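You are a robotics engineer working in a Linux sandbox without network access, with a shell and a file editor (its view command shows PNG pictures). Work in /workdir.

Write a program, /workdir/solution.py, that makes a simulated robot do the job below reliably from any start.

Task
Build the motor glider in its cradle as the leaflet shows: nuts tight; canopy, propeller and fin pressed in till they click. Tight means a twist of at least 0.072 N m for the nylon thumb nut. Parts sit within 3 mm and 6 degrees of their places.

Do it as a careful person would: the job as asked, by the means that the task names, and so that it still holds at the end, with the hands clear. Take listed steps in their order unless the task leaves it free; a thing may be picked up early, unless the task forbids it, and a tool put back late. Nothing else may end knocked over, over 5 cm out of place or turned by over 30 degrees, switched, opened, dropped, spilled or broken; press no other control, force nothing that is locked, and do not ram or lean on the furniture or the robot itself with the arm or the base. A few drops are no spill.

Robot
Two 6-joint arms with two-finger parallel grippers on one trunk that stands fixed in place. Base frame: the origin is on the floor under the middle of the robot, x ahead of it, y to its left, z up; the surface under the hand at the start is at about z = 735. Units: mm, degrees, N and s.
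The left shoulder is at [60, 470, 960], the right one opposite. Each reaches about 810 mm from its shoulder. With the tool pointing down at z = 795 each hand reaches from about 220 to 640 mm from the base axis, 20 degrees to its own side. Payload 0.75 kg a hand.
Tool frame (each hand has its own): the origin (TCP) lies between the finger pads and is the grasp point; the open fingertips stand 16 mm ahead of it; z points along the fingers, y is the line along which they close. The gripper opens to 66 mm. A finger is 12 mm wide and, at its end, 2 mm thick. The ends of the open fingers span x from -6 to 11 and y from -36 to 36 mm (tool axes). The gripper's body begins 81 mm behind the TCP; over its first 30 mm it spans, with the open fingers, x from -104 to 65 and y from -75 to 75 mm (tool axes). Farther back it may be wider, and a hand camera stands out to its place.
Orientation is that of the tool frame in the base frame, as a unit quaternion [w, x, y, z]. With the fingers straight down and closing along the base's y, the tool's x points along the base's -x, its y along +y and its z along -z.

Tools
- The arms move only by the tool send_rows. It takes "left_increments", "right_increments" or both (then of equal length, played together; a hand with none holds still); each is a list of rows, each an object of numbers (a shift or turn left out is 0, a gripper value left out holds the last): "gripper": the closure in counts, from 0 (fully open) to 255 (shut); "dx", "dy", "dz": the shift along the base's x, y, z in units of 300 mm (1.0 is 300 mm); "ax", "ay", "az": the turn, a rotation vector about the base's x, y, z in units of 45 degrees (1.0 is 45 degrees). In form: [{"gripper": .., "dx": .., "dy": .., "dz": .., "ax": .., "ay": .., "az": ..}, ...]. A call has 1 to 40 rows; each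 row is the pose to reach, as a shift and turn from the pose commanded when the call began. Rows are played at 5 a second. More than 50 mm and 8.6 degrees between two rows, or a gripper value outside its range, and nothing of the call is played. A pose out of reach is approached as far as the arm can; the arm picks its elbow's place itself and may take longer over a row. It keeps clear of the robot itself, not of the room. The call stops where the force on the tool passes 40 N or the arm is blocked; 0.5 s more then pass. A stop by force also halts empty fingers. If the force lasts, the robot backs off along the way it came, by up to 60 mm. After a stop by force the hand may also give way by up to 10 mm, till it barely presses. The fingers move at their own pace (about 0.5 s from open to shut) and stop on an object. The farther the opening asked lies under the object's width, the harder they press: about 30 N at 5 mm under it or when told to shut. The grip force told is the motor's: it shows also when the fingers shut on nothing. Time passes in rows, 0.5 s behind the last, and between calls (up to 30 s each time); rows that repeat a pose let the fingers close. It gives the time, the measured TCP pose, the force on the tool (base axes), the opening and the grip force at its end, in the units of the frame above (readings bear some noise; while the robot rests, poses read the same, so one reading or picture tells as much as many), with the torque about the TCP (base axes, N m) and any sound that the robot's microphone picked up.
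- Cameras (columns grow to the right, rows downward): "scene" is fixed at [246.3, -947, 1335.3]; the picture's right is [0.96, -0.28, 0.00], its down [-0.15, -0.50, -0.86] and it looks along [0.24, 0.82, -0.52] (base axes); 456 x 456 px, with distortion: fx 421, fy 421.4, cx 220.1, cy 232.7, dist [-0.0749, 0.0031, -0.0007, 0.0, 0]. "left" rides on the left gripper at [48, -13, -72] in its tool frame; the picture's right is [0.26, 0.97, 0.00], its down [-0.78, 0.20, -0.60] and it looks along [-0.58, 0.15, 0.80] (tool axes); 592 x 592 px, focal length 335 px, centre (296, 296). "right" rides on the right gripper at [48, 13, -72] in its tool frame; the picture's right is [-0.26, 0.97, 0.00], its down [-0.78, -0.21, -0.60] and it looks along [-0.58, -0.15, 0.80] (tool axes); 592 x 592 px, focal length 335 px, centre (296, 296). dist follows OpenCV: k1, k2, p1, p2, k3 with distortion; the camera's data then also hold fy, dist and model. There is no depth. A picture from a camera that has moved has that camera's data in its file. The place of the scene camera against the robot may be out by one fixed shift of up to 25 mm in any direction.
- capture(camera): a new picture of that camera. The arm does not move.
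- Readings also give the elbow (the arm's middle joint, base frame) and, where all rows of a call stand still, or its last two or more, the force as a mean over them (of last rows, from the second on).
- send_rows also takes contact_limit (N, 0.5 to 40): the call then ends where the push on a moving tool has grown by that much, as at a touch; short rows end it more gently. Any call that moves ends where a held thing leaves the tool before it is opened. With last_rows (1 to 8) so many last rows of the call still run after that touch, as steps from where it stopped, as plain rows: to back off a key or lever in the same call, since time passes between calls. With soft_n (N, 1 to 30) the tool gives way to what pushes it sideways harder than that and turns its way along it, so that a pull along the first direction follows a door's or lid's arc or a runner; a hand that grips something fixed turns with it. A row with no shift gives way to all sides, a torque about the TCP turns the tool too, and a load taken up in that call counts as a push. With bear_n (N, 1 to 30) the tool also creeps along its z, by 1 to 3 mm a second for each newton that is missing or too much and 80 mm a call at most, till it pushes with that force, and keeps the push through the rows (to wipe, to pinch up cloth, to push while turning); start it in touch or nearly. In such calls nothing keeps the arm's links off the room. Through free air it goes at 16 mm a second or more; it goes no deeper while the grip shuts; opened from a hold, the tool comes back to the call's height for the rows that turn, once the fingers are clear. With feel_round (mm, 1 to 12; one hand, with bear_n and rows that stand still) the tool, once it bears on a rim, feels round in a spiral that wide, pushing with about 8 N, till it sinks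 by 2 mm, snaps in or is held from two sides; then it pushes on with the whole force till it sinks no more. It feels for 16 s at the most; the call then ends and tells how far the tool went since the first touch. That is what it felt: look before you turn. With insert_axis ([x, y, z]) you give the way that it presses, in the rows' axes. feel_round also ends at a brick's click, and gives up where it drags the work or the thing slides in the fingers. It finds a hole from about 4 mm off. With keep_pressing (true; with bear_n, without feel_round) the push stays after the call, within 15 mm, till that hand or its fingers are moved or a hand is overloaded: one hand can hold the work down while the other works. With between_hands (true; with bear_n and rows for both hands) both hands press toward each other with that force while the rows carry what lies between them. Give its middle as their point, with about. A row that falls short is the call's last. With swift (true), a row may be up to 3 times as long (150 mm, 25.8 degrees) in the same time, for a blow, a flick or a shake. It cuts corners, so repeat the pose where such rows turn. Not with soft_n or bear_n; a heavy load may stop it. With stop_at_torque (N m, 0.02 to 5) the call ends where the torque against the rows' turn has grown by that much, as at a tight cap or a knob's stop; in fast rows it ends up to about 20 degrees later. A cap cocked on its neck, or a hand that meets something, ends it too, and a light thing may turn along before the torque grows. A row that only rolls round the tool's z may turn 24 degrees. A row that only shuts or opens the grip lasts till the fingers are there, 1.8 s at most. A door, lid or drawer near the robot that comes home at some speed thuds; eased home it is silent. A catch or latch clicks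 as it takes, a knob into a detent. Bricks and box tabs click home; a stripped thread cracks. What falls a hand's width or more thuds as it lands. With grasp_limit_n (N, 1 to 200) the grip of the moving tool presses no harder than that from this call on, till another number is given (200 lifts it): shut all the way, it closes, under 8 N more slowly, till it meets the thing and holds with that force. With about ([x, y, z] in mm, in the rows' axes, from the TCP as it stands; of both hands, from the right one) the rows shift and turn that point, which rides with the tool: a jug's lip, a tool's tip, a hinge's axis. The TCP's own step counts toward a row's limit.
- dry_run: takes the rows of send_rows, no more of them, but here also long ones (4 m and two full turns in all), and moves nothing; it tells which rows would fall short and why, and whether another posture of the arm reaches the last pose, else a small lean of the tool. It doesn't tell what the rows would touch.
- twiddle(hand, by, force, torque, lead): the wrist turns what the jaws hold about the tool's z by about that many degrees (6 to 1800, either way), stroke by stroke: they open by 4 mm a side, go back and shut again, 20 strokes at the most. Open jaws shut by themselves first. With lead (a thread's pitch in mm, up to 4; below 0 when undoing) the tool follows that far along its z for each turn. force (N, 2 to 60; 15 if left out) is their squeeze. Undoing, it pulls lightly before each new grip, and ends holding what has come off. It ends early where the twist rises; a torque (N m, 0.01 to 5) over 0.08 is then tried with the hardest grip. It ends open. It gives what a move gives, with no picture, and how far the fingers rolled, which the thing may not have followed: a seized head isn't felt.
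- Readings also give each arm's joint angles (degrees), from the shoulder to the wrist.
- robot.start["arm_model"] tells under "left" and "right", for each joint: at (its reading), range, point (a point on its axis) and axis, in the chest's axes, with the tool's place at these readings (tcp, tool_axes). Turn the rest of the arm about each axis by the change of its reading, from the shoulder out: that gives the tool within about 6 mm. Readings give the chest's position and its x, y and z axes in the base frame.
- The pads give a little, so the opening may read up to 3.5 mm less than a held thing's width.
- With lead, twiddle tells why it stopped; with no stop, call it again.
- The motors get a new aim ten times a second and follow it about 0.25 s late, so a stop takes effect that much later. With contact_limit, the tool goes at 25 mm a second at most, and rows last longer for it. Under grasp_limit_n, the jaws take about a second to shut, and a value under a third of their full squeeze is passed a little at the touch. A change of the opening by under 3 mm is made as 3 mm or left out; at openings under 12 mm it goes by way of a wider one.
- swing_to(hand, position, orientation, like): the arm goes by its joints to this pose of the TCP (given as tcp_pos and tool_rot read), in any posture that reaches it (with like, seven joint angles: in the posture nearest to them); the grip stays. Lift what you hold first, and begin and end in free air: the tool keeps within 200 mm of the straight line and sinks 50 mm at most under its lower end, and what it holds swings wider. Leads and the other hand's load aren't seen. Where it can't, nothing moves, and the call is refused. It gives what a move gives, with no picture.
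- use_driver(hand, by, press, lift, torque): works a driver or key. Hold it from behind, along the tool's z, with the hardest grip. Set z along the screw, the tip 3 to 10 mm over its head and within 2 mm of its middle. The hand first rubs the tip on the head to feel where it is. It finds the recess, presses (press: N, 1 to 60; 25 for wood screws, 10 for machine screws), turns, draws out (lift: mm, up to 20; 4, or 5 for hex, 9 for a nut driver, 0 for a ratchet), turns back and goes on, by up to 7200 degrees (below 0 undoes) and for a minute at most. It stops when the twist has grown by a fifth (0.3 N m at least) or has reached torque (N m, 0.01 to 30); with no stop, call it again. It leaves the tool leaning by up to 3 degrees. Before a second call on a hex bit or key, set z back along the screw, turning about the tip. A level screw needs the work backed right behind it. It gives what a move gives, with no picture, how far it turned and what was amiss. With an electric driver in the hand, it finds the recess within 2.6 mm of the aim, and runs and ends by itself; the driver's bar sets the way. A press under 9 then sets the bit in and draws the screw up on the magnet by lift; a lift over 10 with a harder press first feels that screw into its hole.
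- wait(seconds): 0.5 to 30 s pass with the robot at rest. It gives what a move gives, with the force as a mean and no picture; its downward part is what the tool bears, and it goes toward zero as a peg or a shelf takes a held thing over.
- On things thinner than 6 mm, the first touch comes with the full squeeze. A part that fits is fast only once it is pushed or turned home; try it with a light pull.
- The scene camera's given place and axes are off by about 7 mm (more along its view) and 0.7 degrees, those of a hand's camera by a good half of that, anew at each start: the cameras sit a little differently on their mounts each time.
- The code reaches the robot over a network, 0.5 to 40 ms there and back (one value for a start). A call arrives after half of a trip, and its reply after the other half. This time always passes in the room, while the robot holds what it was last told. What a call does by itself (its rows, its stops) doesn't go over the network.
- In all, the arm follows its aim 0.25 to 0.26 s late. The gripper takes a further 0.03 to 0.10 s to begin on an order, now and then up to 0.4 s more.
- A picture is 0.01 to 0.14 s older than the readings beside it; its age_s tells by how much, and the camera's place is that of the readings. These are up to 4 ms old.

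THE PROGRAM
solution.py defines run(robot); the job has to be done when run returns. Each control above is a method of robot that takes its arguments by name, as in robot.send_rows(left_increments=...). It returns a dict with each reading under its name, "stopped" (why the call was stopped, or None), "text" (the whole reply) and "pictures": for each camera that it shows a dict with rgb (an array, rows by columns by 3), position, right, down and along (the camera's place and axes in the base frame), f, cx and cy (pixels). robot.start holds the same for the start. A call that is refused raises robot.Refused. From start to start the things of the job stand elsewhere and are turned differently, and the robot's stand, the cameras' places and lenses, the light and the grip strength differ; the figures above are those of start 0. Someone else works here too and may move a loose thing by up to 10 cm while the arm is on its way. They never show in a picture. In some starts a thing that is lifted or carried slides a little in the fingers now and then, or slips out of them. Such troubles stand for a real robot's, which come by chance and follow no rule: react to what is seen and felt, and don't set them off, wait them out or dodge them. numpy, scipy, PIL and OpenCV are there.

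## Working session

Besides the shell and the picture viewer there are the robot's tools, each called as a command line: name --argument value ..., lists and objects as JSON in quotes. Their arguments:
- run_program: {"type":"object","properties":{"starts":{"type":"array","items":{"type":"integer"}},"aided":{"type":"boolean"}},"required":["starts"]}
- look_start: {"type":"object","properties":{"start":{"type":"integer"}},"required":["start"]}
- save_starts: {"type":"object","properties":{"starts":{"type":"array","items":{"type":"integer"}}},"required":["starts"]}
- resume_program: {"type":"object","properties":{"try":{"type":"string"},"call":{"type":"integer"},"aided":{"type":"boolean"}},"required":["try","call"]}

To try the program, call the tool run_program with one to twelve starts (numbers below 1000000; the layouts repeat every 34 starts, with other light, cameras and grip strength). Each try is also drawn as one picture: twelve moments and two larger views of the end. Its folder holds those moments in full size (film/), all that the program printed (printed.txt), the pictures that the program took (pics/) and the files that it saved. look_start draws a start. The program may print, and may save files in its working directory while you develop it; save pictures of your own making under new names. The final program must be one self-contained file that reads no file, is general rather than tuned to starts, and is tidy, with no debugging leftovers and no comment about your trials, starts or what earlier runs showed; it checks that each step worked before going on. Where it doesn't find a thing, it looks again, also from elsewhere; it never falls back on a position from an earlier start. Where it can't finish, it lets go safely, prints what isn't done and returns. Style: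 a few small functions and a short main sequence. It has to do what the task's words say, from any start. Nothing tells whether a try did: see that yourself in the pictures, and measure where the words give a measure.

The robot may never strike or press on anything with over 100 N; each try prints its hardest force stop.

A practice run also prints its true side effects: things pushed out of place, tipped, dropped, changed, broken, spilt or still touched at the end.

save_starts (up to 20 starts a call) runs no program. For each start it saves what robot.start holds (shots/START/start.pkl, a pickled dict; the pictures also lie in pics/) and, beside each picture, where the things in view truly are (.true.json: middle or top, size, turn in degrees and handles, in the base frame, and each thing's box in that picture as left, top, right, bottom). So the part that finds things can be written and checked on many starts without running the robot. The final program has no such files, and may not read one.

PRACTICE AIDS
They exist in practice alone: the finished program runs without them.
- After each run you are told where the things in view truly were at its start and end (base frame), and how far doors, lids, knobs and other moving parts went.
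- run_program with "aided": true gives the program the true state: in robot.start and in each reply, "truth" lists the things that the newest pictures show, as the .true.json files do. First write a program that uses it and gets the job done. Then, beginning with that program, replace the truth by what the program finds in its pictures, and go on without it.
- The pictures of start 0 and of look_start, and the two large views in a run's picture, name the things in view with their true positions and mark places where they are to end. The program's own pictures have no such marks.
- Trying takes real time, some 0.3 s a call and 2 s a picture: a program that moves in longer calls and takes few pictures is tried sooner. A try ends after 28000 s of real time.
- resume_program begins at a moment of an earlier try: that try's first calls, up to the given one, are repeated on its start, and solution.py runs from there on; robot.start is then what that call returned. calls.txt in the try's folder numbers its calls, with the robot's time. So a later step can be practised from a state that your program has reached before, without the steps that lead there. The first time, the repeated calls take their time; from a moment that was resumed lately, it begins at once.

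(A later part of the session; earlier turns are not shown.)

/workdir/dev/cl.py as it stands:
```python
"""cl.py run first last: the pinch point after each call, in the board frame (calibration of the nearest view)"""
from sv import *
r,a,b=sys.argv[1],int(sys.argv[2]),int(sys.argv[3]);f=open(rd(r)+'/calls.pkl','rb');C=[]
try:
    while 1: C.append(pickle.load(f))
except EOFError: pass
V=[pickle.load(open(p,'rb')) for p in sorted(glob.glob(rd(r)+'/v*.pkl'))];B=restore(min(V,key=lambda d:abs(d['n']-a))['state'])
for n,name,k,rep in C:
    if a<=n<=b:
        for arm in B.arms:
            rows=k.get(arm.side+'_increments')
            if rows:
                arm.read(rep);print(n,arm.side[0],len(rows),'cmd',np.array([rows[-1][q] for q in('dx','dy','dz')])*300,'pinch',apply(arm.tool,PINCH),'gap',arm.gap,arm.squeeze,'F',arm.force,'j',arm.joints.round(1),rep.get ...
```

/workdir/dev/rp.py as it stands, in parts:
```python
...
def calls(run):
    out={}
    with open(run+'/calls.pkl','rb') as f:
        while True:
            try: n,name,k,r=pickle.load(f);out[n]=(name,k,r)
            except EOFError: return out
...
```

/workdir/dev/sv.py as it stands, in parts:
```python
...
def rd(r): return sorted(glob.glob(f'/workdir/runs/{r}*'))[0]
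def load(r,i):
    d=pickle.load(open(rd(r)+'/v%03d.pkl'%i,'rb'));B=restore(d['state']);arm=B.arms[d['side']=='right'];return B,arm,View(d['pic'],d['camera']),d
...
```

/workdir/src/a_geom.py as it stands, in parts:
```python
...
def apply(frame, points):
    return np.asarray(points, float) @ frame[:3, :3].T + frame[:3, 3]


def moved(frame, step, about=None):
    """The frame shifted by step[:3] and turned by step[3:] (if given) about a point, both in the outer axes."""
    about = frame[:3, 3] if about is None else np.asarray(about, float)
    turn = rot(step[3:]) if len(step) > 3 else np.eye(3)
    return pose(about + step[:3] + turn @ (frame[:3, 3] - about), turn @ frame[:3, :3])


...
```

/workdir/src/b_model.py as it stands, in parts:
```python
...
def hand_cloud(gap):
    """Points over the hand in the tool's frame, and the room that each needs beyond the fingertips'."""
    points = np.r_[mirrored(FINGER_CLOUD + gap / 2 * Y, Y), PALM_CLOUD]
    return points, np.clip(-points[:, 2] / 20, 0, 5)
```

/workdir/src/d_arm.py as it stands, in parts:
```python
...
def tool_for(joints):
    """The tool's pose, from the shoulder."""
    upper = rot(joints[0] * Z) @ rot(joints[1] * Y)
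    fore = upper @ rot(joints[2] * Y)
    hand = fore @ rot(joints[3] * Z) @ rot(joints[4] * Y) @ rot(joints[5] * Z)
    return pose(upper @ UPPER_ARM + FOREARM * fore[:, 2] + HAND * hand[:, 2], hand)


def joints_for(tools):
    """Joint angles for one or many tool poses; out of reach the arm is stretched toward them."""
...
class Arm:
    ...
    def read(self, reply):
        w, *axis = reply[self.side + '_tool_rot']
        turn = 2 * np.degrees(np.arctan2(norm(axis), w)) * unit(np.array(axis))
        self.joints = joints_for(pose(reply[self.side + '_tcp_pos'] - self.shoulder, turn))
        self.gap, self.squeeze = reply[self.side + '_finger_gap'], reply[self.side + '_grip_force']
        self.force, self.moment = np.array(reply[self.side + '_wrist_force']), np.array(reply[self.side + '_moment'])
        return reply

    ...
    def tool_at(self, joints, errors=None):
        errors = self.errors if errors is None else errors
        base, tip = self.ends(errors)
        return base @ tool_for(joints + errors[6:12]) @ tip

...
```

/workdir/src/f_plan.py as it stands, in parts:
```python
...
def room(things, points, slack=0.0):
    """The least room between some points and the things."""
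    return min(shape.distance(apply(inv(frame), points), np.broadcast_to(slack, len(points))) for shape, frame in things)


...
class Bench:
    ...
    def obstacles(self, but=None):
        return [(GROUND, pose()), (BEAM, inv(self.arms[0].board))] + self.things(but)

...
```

View /workdir/runs/044_start108/film.png

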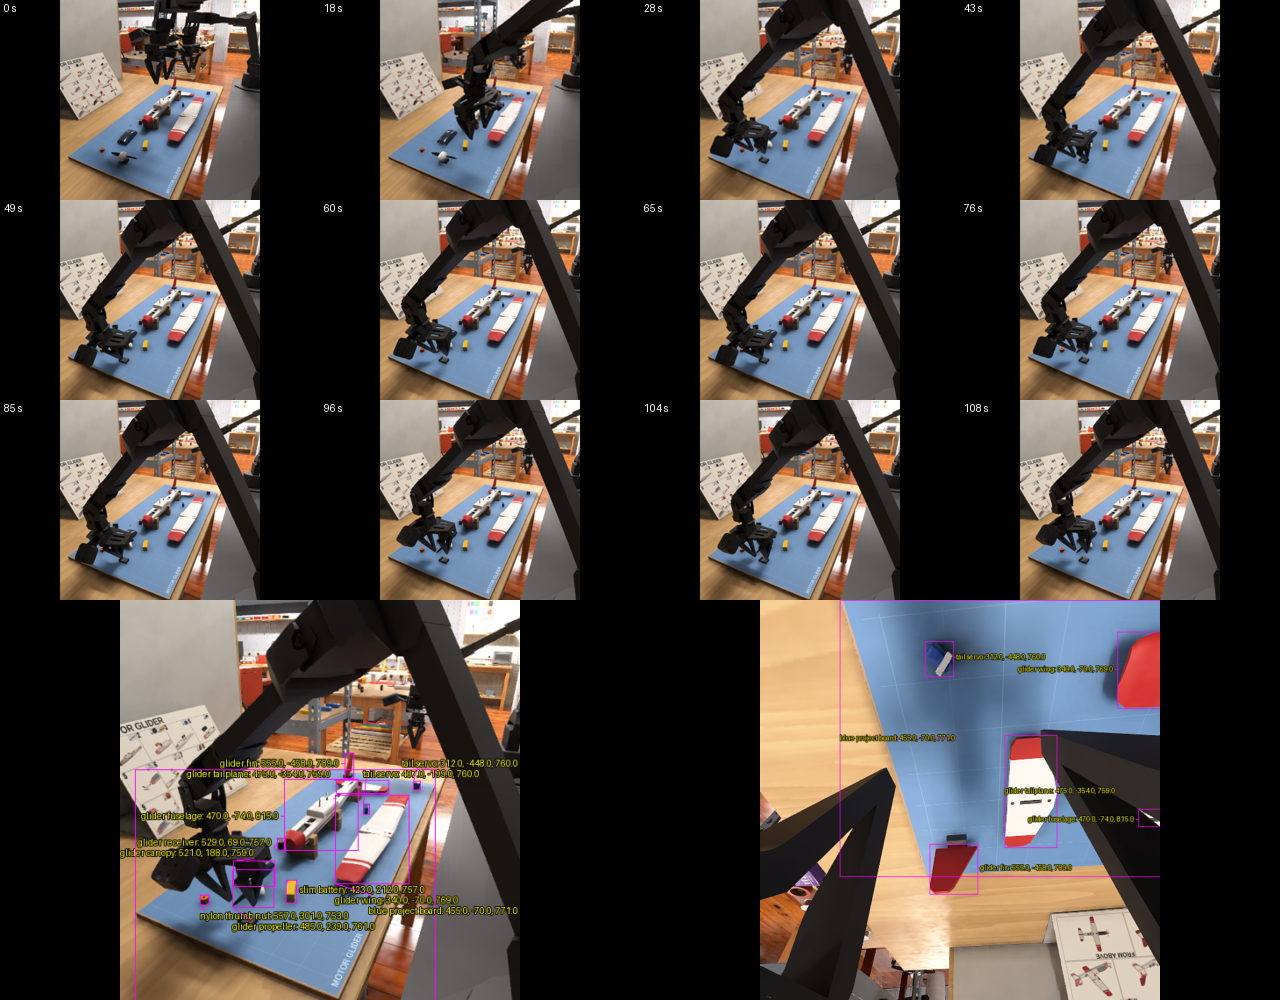

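```bash
cd /workdir/dev; ./lg 044_start108 200 | sed -n 6,16p | cut -c1-130; python cl.py 044_start108 13 19 | cut -c1-120;  python sv.py 044_start108 s480 8 9; cp ../pics/m.png ../pics/m1.png; python cl.py 044_start42 76 81 | cut -c1-150; python - <<'E'
import cv2,numpy as np
a=cv2.imread('/workdir/pics/m1.png');b=cv2.imread('/workdir/runs/044_start42/film.png')[600:,100:540]
cv2.imwrite('/workdir/pics/m.png',np.hstack([a,cv2.resize(b,(528,480))]))
E
```

```text
13 v7 squares [188, 79, 126, 42, 42]
13 v7 CHECKPOINT seen 13
14 v7 VARIANT 19 -1 -15 48 5 [-0.14 -0.26 -0.96] 0.22317426753909902 6.10
15 v7 !!  {'heard': 'thud'}
16 v8 measure propeller 12 167 [ 1. -3.08 0. 0. -0. -1.28]
17 v8 rehearsed [ 4.94 2.1 4.66 -0.16 -0.4 0.3 ]
18 v8 rehearsed [-1.45 0.47 -2. 0.2 0.31 0.2 ]
19 v8 rehearsed [ 1.12 -1.02 1.36 -0.46 -0.23 -0.32]
20 v8 ROLL before 20.50 [ 30. 309. 14.] [-17. 45.]
21 v8 arrived [-1.62 1.17 0.64 0.03 0.27 0.07] [-0.5 0.3 0.6]
22 v8 arrived [-0.47 0.38 -0.45 -0.08 -0.17 -0.21] [-0.9 0.6 0.5]
15 l 17 cmd [133.44  31.6  -68.74] pinch [  0.97 394.45  71.5 ] gap 48.1 0.1 F [-1.6 -0.3 -0.7] j [-10.3  28.3  96.3 -21
17 l 14 cmd [  0.92  -4.31 -30.37] pinch [  7.06 392.04  45.87] gap 48.1 0.1 F [-0.7  1.   1.3] j [ -9.9  31.4  96.9 -23
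18 l 16 cmd [-4.8  -2.21 -4.63] pinch [  0.67 390.39  39.21] gap 48.1 0.0 F [-1.3  0.6  1.2] j [-10.3  31.8  97.9 -23.7 
19 l 17 cmd [ 1.42 -0.41  1.98] pinch [  3.24 388.89  42.57] gap 48.1 0.1 F [-1.2  1.   0.7] j [-10.2  31.6  97.6 -24.3 
76 l 5 cmd [ 0.   -0.05 22.02] pinch [157.84 356.8   20.73] gap 13.8 29.8 F [ 1.2  0.7 -1.4] j [ -4.3  48.8  66.8  -0.8  66.6 147.3]  
77 l 15 cmd [-153.62 -339.64  118.03] pinch [ 18.62   7.42 135.15] gap 13.8 30.2 F [-0.9  1.4 -1.5] j [-45.5  42.4  56.    0.1  83.9 136. ]  
79 l 12 cmd [ -3.08   0.14 -19.26] pinch [ 21.2    7.22 131.84] gap 13.8 29.9 F [ 0.7 -0.3  0.8] j [-45.3  40.4  60.2   0.1  78.8 135.7]  
80 l 12 cmd [ -5.16  -0.03 -15.78] pinch [ 15.04   8.89 120.59] gap 0.0 23.8 F [-0.3  0.3  0.6] j [-45.8  41.4  60.6   0.4  79.4 135.4]  stopped in ro
```

View /workdir/pics/m.png

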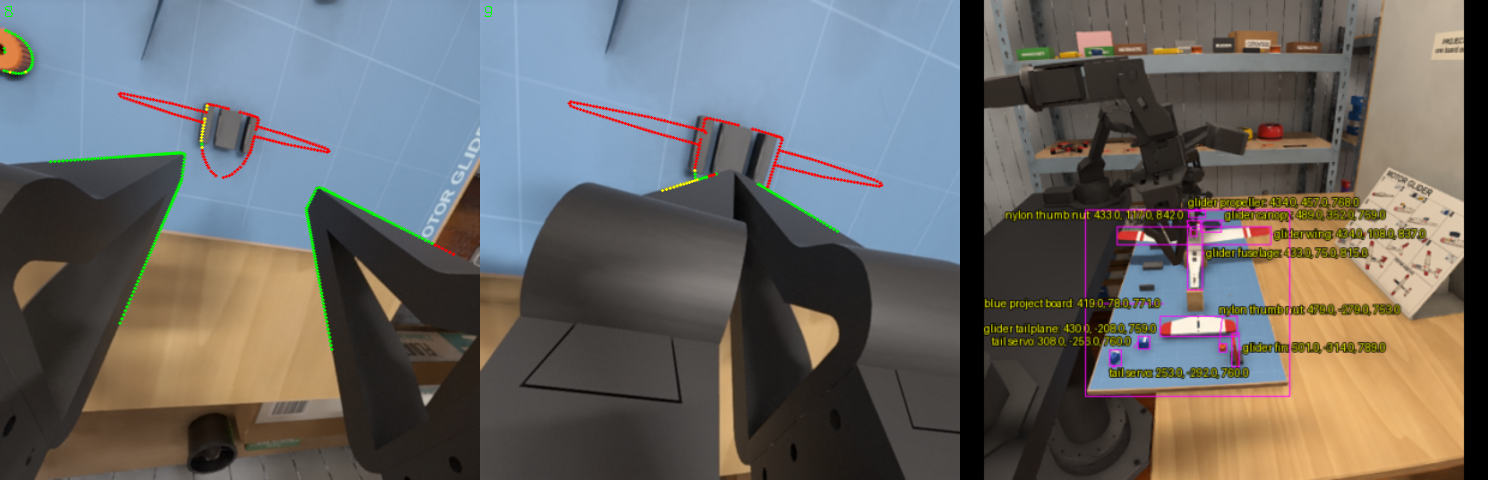

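```bash
cd /workdir/dev; python - <<'E'
from sv import *
r='044_start108';f=open(rd(r)+'/calls.pkl','rb');C={}
try:
    while 1: c=pickle.load(f);C[c[0]]=c
except EOFError: pass
B,arm,v,d=load(r,7);arm=B.arms[0]
print(sorted(C)[:14])
prev=max(n for n in C if n<15);arm.read(C[prev][3]);start=tool_for(arm.joints);print(arm.joints)
for row in C[15][2]['left_increments']:
    s=np.array([row[k] for k in('dx','dy','dz','ax','ay','az')])*(300,300,300,45,45,45);j=joints_for(moved(start,s));t=arm.tool_at(j)
    print(apply(t,PINCH).round(),j.round(),round(room(B.obstacles(),apply(t,hand_cloud(66)[0])),1))
print(C[15][3]['text'][:900])
E
grep -l thud ../runs/0[34]*/log.txt
```

```text
[1, 2, 4, 6, 8, 10, 12, 15, 17, 18, 19, 21, 22, 24]
[-29.87  -1.1  121.72  -3.93  57.09 -22.75]
[-114.  370.  141.] [-28.   1. 120.  -5.  58. -28.] 25.0
[-106.  370.  137.] [-27.   3. 118.  -7.  58. -32.] 25.0
[-98. 370. 133.] [-26.   5. 116.  -8.  58. -37.] 25.0
[-89. 370. 129.] [-24.   7. 115.  -9.  59. -42.] 25.0
[-81. 371. 125.] [-23.   9. 113. -10.  59. -46.] 25.0
[-72. 372. 121.] [-21.  11. 111. -12.  60. -51.] 25.0
[-63. 373. 116.] [-20.  13. 110. -13.  60. -56.] 25.0
[-55. 375. 111.] [-19.  15. 108. -14.  60. -60.] 25.0
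[-46. 377. 106.] [-17.  17. 106. -15.  61. -65.] 25.0
[-37. 379. 101.] [-16.  19. 104. -17.  61. -70.] 25.0
[-28. 382.  96.] [-15.  21. 103. -18.  62. -75.] 25.0
[-19. 385.  90.] [-13.  23. 101. -19.  62. -79.] 25.0
[-11. 389.  84.] [-12.  25.  99. -20.  63. -84.] 25.0
[ -2. 393.  78.] [-11.  27.  98. -22.  63. -89.] 25.0
[  6. 397.  72.] [ -9.  29.  96. -23.  63. -93.] 25.0
[  6. 397.  72.] [ -9.  29.  96. -23.  63. -93.] 25.0
[  5. 396.  74.] [ -9.  28.  96. -23.  63. -93.] 25.0
time: 24.6
left_tcp_pos: [461.1, 330.4, 837.9]
left_tool_rot: [0.171, 0.728, -0.663, 0.041]
left_wrist_force: [-1.6, -0.3, -0.7]
left_moment: [-0.02, -0.02, -0.02]
left_finger_gap: 48.1
left_grip_force: 0.1
left_joint angles: [10.3, 28.3, 0.0, 96.4, 21.5, 63.6, 94.6]
left_elbow: [251.2, 435.1, 1196.1]
right_tcp_pos: [338.6, -433.9, 910.3]
right_tool_rot: [0.03, -0.101, 0.994, 0.004]
right_wrist_force: [2.2, 0.0, -1.1]
right_moment: [-0.02, 0.02, 0.0]
right_finger_gap: 66.0
right_grip_force: 0.0
right_joint angles: [7.1, -8.8, 0.0, 130.1, 0.4, 55.3, -4.7]
right_elbow: [73.0, -468.1, 1266.0]
left joints allow a turn about the tool's z of: [270.0, -80.0]
chest position: [-0.0, -0.1, 960.0]
chest axes: [[1.0, 0.0, 0.0], [0.0, 1.0, 0.0], [0.0, 0.0, 1.0]]
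heard: thud
../runs/044_start108/log.txt
```

```bash
cd /workdir; wc -l src/*.py; cat src/a_geom.py src/b_model.py
```

```text
  206 src/a_geom.py
  105 src/b_model.py
  199 src/c_view.py
  263 src/d_arm.py
   78 src/e_kit.py
  179 src/f_plan.py
  134 src/g_find.py
  351 src/h_job.py
   55 src/i_main.py
 1570 total
"""Builds the motor glider in its cradle.

All places are in the board's frame: the origin is the middle of the board's top, x points away from the robot, y toward
the glider's nose and z up. Units are mm, degrees and N. The hand cameras find their own place from the board's grid,
which calibrates each arm as it works; parts are measured by fitting their outlines to the pictures.
"""
import collections
import functools
import itertools
import re

import cv2
import numpy as np
from numpy.linalg import inv, norm
from scipy.spatial import ConvexHull

X, Y, Z = np.eye(3)
HOOKS = []  #DEV
def note(*a): [h(*a) for h in HOOKS]  #DEV


class Trouble(Exception):
    """A step did not work out."""


# ---------------------------------------------------------------- geometry

def rot(vector):
    """Rotation matrix of a rotation vector in degrees."""
    return cv2.Rodrigues(np.radians(np.asarray(vector, float)))[0]


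def rotvec(matrix):
    return np.degrees(cv2.Rodrigues(np.ascontiguousarray(matrix[:3, :3]))[0].ravel())


def pose(place=(0, 0, 0), turn=(0, 0, 0)):
    """4 x 4 pose from a place and a rotation vector or matrix."""
    result = np.eye(4)
    result[:3, :3] = turn if np.ndim(turn) == 2 else rot(turn)
    result[:3, 3] = place
    return result


def apply(frame, points):
    return np.asarray(points, float) @ frame[:3, :3].T + frame[:3, 3]


def moved(frame, step, about=None):
    """The frame shifted by step[:3] and turned by step[3:] (if given) about a point, both in the outer axes."""
    about = frame[:3, 3] if about is None else np.asarray(about, float)
    turn = rot(step[3:]) if len(step) > 3 else np.eye(3)
    return pose(about + step[:3] + turn @ (frame[:3, 3] - about), turn @ frame[:3, :3])


def between(start, end, about=None):
    """The step with which moved() takes start to end."""
    about = start[:3, 3] if about is None else np.asarray(about, float)
    change = end @ inv(start)
    return np.r_[apply(change, about) - about, rotvec(change)]


def unit(vectors):
    return vectors / np.maximum(norm(vectors, axis=-1, keepdims=True), 1e-12)


def heading(frame):
    return np.degrees(np.arctan2(frame[1, 0], frame[0, 0]))


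def angle(a, b):
    return np.degrees(np.arccos(np.clip(unit(a) @ unit(b), -1, 1)))


class Solid:
    """A convex body. Its tint tells how its colour stands out from what is round it (None: its outline isn't used)."""

    def __init__(self, points, tint=None):
        hull = ConvexHull(np.asarray(points, float))
        normals = hull.equations[:, :3]
        pairs = [(i, j) for i, row in enumerate(hull.neighbors) for j in row if j > i and normals[i] @ normals[j] < 0.999999]
        self.tint = tint
        self.points = hull.points[hull.vertices]
        self.faces = hull.points[hull.simplices]
        walls = np.c_[np.r_[np.eye(3), -np.eye(3)], np.r_[-hull.max_bound, hull.min_bound]]
        self.planes = np.unique(np.r_[hull.equations, walls].round(5), axis=0)
        self.ends = np.array([hull.points[np.intersect1d(*hull.simplices[list(pair)])] for pair in pairs])
        self.sides = normals[np.array(pairs)]
        self.middle = (self.points.min(0) + self.points.max(0)) / 2
        self.radius = norm(self.points - self.middle, axis=1).max()

    def hit(self, eye, rays):
        """How far along each unit ray from the eye the body begins (inf where the ray misses it)."""
        result = np.full(len(rays), np.inf)
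        near = norm(np.cross(rays, self.middle - eye), axis=1) < self.radius
        slope = rays[near] @ self.planes[:, :3].T + 1e-12
        reach = -(self.planes[:, :3] @ eye + self.planes[:, 3]) / slope
        enter, leave = np.where(slope < 0, reach, 0).max(1), np.where(slope > 0, reach, np.inf).min(1)
        result[near] = np.where(enter < leave, enter, np.inf)
        return result

    def distance(self, points):
        """A lower bound of each point's distance from the body, negative inside."""
        return (points @ self.planes[:, :3].T + self.planes[:, 3]).max(1)

    def outline(self, eye):
        """The edges that bound the body as seen from the eye, each running with the body on its left."""
        facing = np.einsum('ijk,ik->ij', self.sides, eye - self.ends[:, 0]) > 0
        ends = self.ends[facing[:, 0] != facing[:, 1]]
        left = np.cross(ends[:, 1] - ends[:, 0], self.points.mean(0) - ends[:, 0])
        return np.where((np.sum(left * (eye - ends[:, 0]), 1) > 0)[:, None, None], ends, ends[:, ::-1])


class Mark:
    """A flat patch on a surface; its corners run anticlockwise as seen from outside.

    Where it is the top of a wall (1) or the mouth of a pocket (-1), only edges that hide their wall are used.
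    """

    def __init__(self, corners, tint, sides=None, wall=0):
        corners = np.asarray(corners, float)
        self.corners, self.tint, self.sides, self.wall = corners, tint, sides, wall
        self.normal = unit(np.cross(corners, np.roll(corners, -1, 0)).sum(0))
        self.ends = np.stack([corners, np.roll(corners, -1, 0)], 1)[slice(None) if sides is None else list(sides)]

    def at(self, frame):
        return Mark(apply(frame, self.corners), self.tint, self.sides, self.wall)

    def outline(self, eye):
        sights, walls = unit(eye - self.ends.mean(1)), unit(np.cross(self.ends[:, 1] - self.ends[:, 0], self.normal))
        return self.ends[(sights @ self.normal > 0.15) & (self.wall * np.sum(sights * walls, 1) < 0.04)]


class Shape:
    """Solids and marks in one frame."""

    def __init__(self, solids, marks=()):
        self.solids, self.marks = list(solids), list(marks)
        self.points = np.vstack([solid.points for solid in self.solids])
        self.low, self.high = self.points.min(0), self.points.max(0)
        self.middle = (self.low + self.high) / 2

    def at(self, frame):
        return Shape([Solid(apply(frame, solid.points), solid.tint) for solid in self.solids], [mark.at(frame) for mark in self.marks])

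    def cloud(self, spacing):
        """Points all over the solids' surfaces."""
        patches = [self.points]
        for face in np.vstack([solid.faces for solid in self.solids]):
            count = int(norm(face - np.roll(face, 1, 0), axis=1).max() / spacing) + 1
            a, b = np.triu_indices(count + 1)
            patches.append(np.c_[a, b - a, count - b] @ face / count)
        points = np.vstack(patches)
        return np.r_[self.points, points[np.unique((points / spacing).round(), axis=0, return_index=True)[1]]]

    def distance(self, points, slack):
        """The least room between the shape and points with a slack round each; more than 25 mm is told as 25."""
        near = np.all((points > self.low - 30) & (points < self.high + 30), 1)
        points, slack = points[near], slack[near]
        return min((solid.distance(points) - slack).min(initial=25.0) for solid in self.solids) if near.any() else 25.0


def spread(*deviations):
    return np.diag(np.square(np.array(deviations, float)))


def turned(covariance, frame):
    """A covariance of steps along the frame's own axes, for steps along the outer ones."""
    axes = np.kron(np.eye(2), frame[:3, :3])
    return axes @ covariance @ axes.T


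def corners(xs, ys, zs):
    return np.array(list(itertools.product(xs, ys, zs)), float)


def bevelled(length, width, height, bevel):
    """Corners of a box that stands on the origin, with its edges cut back."""
    half = np.array([length, width, height]) / 2
    return np.vstack([corners(*[(-s, s) for s in half - bevel * (1 - axis)]) for axis in np.eye(3)]) + half * Z


def ring(radius, x, y, z, count=20):
    turns = np.arange(count) * 2 * np.pi / count
    return np.c_[x + radius * np.cos(turns), y + radius * np.sin(turns), np.full(count, z)]


def rectangle(x, y, z, size_x, size_y):
    return np.array([(-1, -1, 0), (1, -1, 0), (1, 1, 0), (-1, 1, 0)]) * (size_x / 2, size_y / 2, 0) + (x, y, z)


def mirrored(points, axis):
    points = np.asarray(points, float)
    return np.vstack([points, points * (1 - 2 * axis)])


def lathe(profile, count):
    """Points of a body turned about y, from (y, radius) pairs."""
    return np.vstack([ring(radius, 0, 0, y, count) for y, radius in profile])[:, [0, 2, 1]]


def oval(y, half_width, low, high, roundness, turns):
    """A cross-section between a box (roundness 0) and an ellipse (1), at the given angles."""
    sides = np.c_[np.cos(np.radians(turns)), np.sin(np.radians(turns))].round(9)
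    across, up = (np.sign(sides) * np.abs(sides) ** roundness).T
    return np.c_[half_width * across, np.full(len(up), y), (high + low + (high - low) * up) / 2]
from a_geom import *  #DEV


# ---------------------------------------------------------------- the kit and the hand
# Each part is drawn as it sits in the finished glider: y toward the nose, z up.

DARK, WHITE, PALE = (-0.33, -0.33, -0.33), (0.8, 0.3, -0.1), (1.0, 0.0, -0.6)
RED, YELLOW, BLUE, ORANGE = (1.0, -0.7, -0.5), (0.6, 0.4, -1.0), (-0.7, -0.5, 0.4), (1.0, -0.2, -0.8)
BOARD_HALF, BOARD_THICKNESS = np.array([195.0, 450.0]), 12.0
GRID = (np.array([-172.27, -123.05, -73.89, -24.84, 24.79, 73.93, 123.11, 172.23]),
        np.array([-422.16, -372.39, -322.61, -272.72, -223.09, -174.15, -124.38, -74.62, -24.89,
                  24.98, 74.73, 124.45, 174.16, 223.79, 272.82, 322.55, 372.27, 422.07]))
DECK, STUDS, STUD_TOP, THREAD_START, WING_TOP = 64.0, (50.0, 6.0), 100.0, 93.0, 89.0
PINCH = np.array([4.2, 0.0, 14.6])


def cylinder(radius, y, low, high, tint=None, count=10):
    return Solid(np.r_[ring(radius, 0, y, low, count), ring(radius, 0, y, high, count)], tint)


def fuselage_shape():
    stations = [(170, 22, 38), (-20, 22.1, 38), (-142.4, 11.1, 44), (-207, 9.1, 46)]
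    sections = [np.r_[corners((-w, w), [y], (DECK, keel + 8)), corners((8 - w, w - 8), [y], [keel])] for y, w, keel in stations]
    turns = np.arange(0, 360, 22.5)
    nose = np.r_[oval(170, 21.1, 37, 71.3, 0.35, turns), oval(185, 20.2, 37.2, 72.7, 0.8, turns), oval(200, 13.5, 42.5, 69.5, 1, turns)]
    saddle = np.r_[corners((-22, 22), (76.6, -22), [DECK]), corners((-20, 20), (76.6, -5), [80])]
    solids = [Solid(np.r_[a, b]) for a, b in zip(sections, sections[1:])] + [Solid(nose, RED), Solid(saddle)]
    solids += [cylinder(2, y, 80, STUD_TOP) for y in STUDS] + [cylinder(2, y, DECK, 68) for y in (-153, -199)]
    rear = [(side * w, y, DECK) for side in (-1, 1) for y, w, _ in stations[1:][::-side]]
    marks = [Mark(rectangle(0, 123.5, DECK, 44.1, 93), WHITE, (1, 3), 1), Mark(rear, WHITE, range(5), 1), Mark(rectangle(0, 160, DECK, 40, 20), WHITE, [2])]
    pockets = [(136, 17, 45), (96, 15, 23), (-39, 11.9, 22.9), (-71, 11.9, 22.9), (-176, 5.6, 26.8)]
    marks += [Mark(rectangle(0, y, DECK, width, length), DARK, wall=-1) for y, width, length in pockets]
    return Shape(solids, marks + [Mark(oval(200, 3.2, 52.8, 59.2, 1, -turns), (-1.0, 0.5, 0.5))])


def blocks(*ranges):
    return Shape([Solid(corners(*block)) for block in ranges])


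def canopy_shape():
    arches = [(46, 20.7, 10.4), (33.3, 21.5, 18.9), (5.7, 21.5, 25.3), (-25.4, 21.5, 24.3), (-46, 21.2, 18)]
    return Shape([Solid(np.vstack([oval(y, w, -h, h, 0.75, np.arange(0, 181, 15)) for y, w, h in arches]), DARK)])


def propeller_shape():
    blade = np.array([(x, 6.1 + side * sweep + skin, side * chord) for x, sweep, chord in ((12, -1.9, 3.8), (29, -1.7, 5.6), (53, -0.25, 2.2))
                      for side in (-1, 1) for skin in (-0.5, 0.5)])
    spinner = lathe([(0, 13), (16.3, 13), (24, 10.7), (30.1, 6.1), (33, 1.5)], 16)
    return Shape([Solid(spinner, WHITE), Solid(lathe([(0, 2), (-9, 2), (-12, 0.8)], 8)), Solid(blade, DARK), Solid(blade * (-1, 1, -1), DARK)])


def tailplane_shape():
    outline = mirrored([(12, 30.1), (79.7, 8.1), (85.9, -2.1), (85.9, -23.9), (77.5, -29)], X[:2])
    marks = [Mark(rectangle(0, 0, 5, 5.6, 26.8), DARK), Mark(rectangle(0, -8, 5, 124.2, 34), (0.0, 0.6, 0.4), (1, 3))]
    return Shape([Solid([(x, y, z) for x, y in outline for z in (0, 5)], PALE)], marks + [Mark(ring(2.25, 0, y, 5, 10), DARK) for y in (-23, 23)])


def fin_shape():
    outline = [(29.7, 16), (-5.4, 77.9), (-12.1, 83.7), (-29.8, 83.7), (-36, 77.6), (-31.9, 16)]
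    return Shape([Solid([(x, y, z) for y, z in outline for x in (-2.5, 2.5)], RED), Solid(corners((-2.5, 2.5), (-13, 13), (0, 16)), RED)])


def wing_shape():
    half = np.array([(16, 40.1, 2.2), (16, 33.8, 7.5), (16, 16.6, 9.5), (16, -38.2, 1.2), (16, 32.3, 0),
                     (218.7, 32.8, 15.5), (218.7, 28.5, 19.7), (218.7, 16.7, 21), (218.7, -21, 14.8), (218.7, 27.4, 14.9),
                     (231, 27.2, 16.8), (231, 15.7, 18.4), (231, -11.1, 14.6)])
    marks = [Mark(ring(2.4, 0, y, 9, 10), DARK) for y in (-22, 22)] + [Mark([(-7, 30, 9), (7, 30, 9), (0, 38, 9)], RED)]
    return Shape([Solid(corners((-16, 16), (-38, 40), (0, 9)), PALE), Solid(half, PALE), Solid(half * (-1, 1, 1), PALE)], marks)


def servo_shape():
    return Shape([Solid(bevelled(11, 22, 20, 1.3), BLUE), cylinder(4.5, -5, 20, 24), Solid(corners((-9, 9), (-7.2, -2.8), (24.3, 25.7)), WHITE)])


def nut_shape():
    body = np.vstack([ring(radius, 0, 0, z, 22)[:, [1, 0, 2]] for radius, z in ((6.7, 0), (7.75, 1), (7.75, 11), (6.7, 12))])
    return Shape([Solid(body, ORANGE)], [Mark(ring(2.2, 0, 0, z, 10)[::way], (-1.0, 0.0, 0.3)) for z, way in ((12, 1), (0, -1))])


GROUND = blocks(((-250, 500), (-800, 800), (-60, -BOARD_THICKNESS)), ((-195, 195), (-450, 450), (-BOARD_THICKNESS, 0)))
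BEAM = blocks(((-100, 188), (-700, 700), (750, 837)))
STANDS = blocks(((-19, 49), (135, 155), (0, 56)), ((-19, 49), (-10, 10), (0, 56)), ((-5, 35), (-205, -185), (0, 46)),
                ((-5, 35), (-220, -208), (0, 59)), ((-15, 19), (369, 389), (0, 10)), ((89, 111), (-400, -370), (0, 10)),
                ((-29, -21), (-301, -269), (0, 10)), ((61, 69), (-301, -269), (0, 10)), ((-142, -88), (-18, 18), (0, 12)))
FUSELAGE, WING = fuselage_shape(), wing_shape()
FUSELAGE_HOME, WING_HOME = pose((15, 0, 0)), pose((-114, 0, 12), (0, 0, 90))
MAT = Mark(rectangle(0, 0, 0, 384, 894), (-1.0, -0.1, 0.9))
FINGER = (np.array([(-0.8, 0, 15), (-0.8, 1.6, 15), (9.2, 0, 14.3), (9.2, 1.6, 14.3),
                    (-19.1, 5, -36.9), (-19.1, 25.2, -36.9), (20, 5, -39.6), (20, 25.2, -39.6)]),
          np.r_[corners((-21, 19), (5, 26), [-33]), corners((-27, 25), (5, 27), (-41, -55)), corners((-22, 19), (6, 27), [-81])])
PALM = Shape(blocks(((-24, 24), (-75, 75), (-115, -81)), ((24, 50), (-24, 24), (-100, -86)), ((-106, -24), (-26, 26), (-150, -100)),
                    ((-32, 32), (-36, 36), (-230, -115))).solids
             + [Solid([(x, y, z) for x, z in ((56, -72), (67, -83), (57, -95), (45, -84)) for y in (-26, 26)])])
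FINGER_CLOUD, PALM_CLOUD = np.r_[Shape([Solid(FINGER[0])]).cloud(2.5), Shape([Solid(FINGER[1])]).cloud(6)], PALM.cloud(8)


def fingers(gap):
    return Shape([Solid((piece + gap / 2 * Y) * (1, side, 1), tint) for side in (-1, 1) for piece, tint in zip(FINGER, (DARK, None))])


@functools.lru_cache(64)
def hand_cloud(gap):
    """Points over the hand in the tool's frame, and the room that each needs beyond the fingertips'."""
    points = np.r_[mirrored(FINGER_CLOUD + gap / 2 * Y, Y), PALM_CLOUD]
    return points, np.clip(-points[:, 2] / 20, 0, 5)
```

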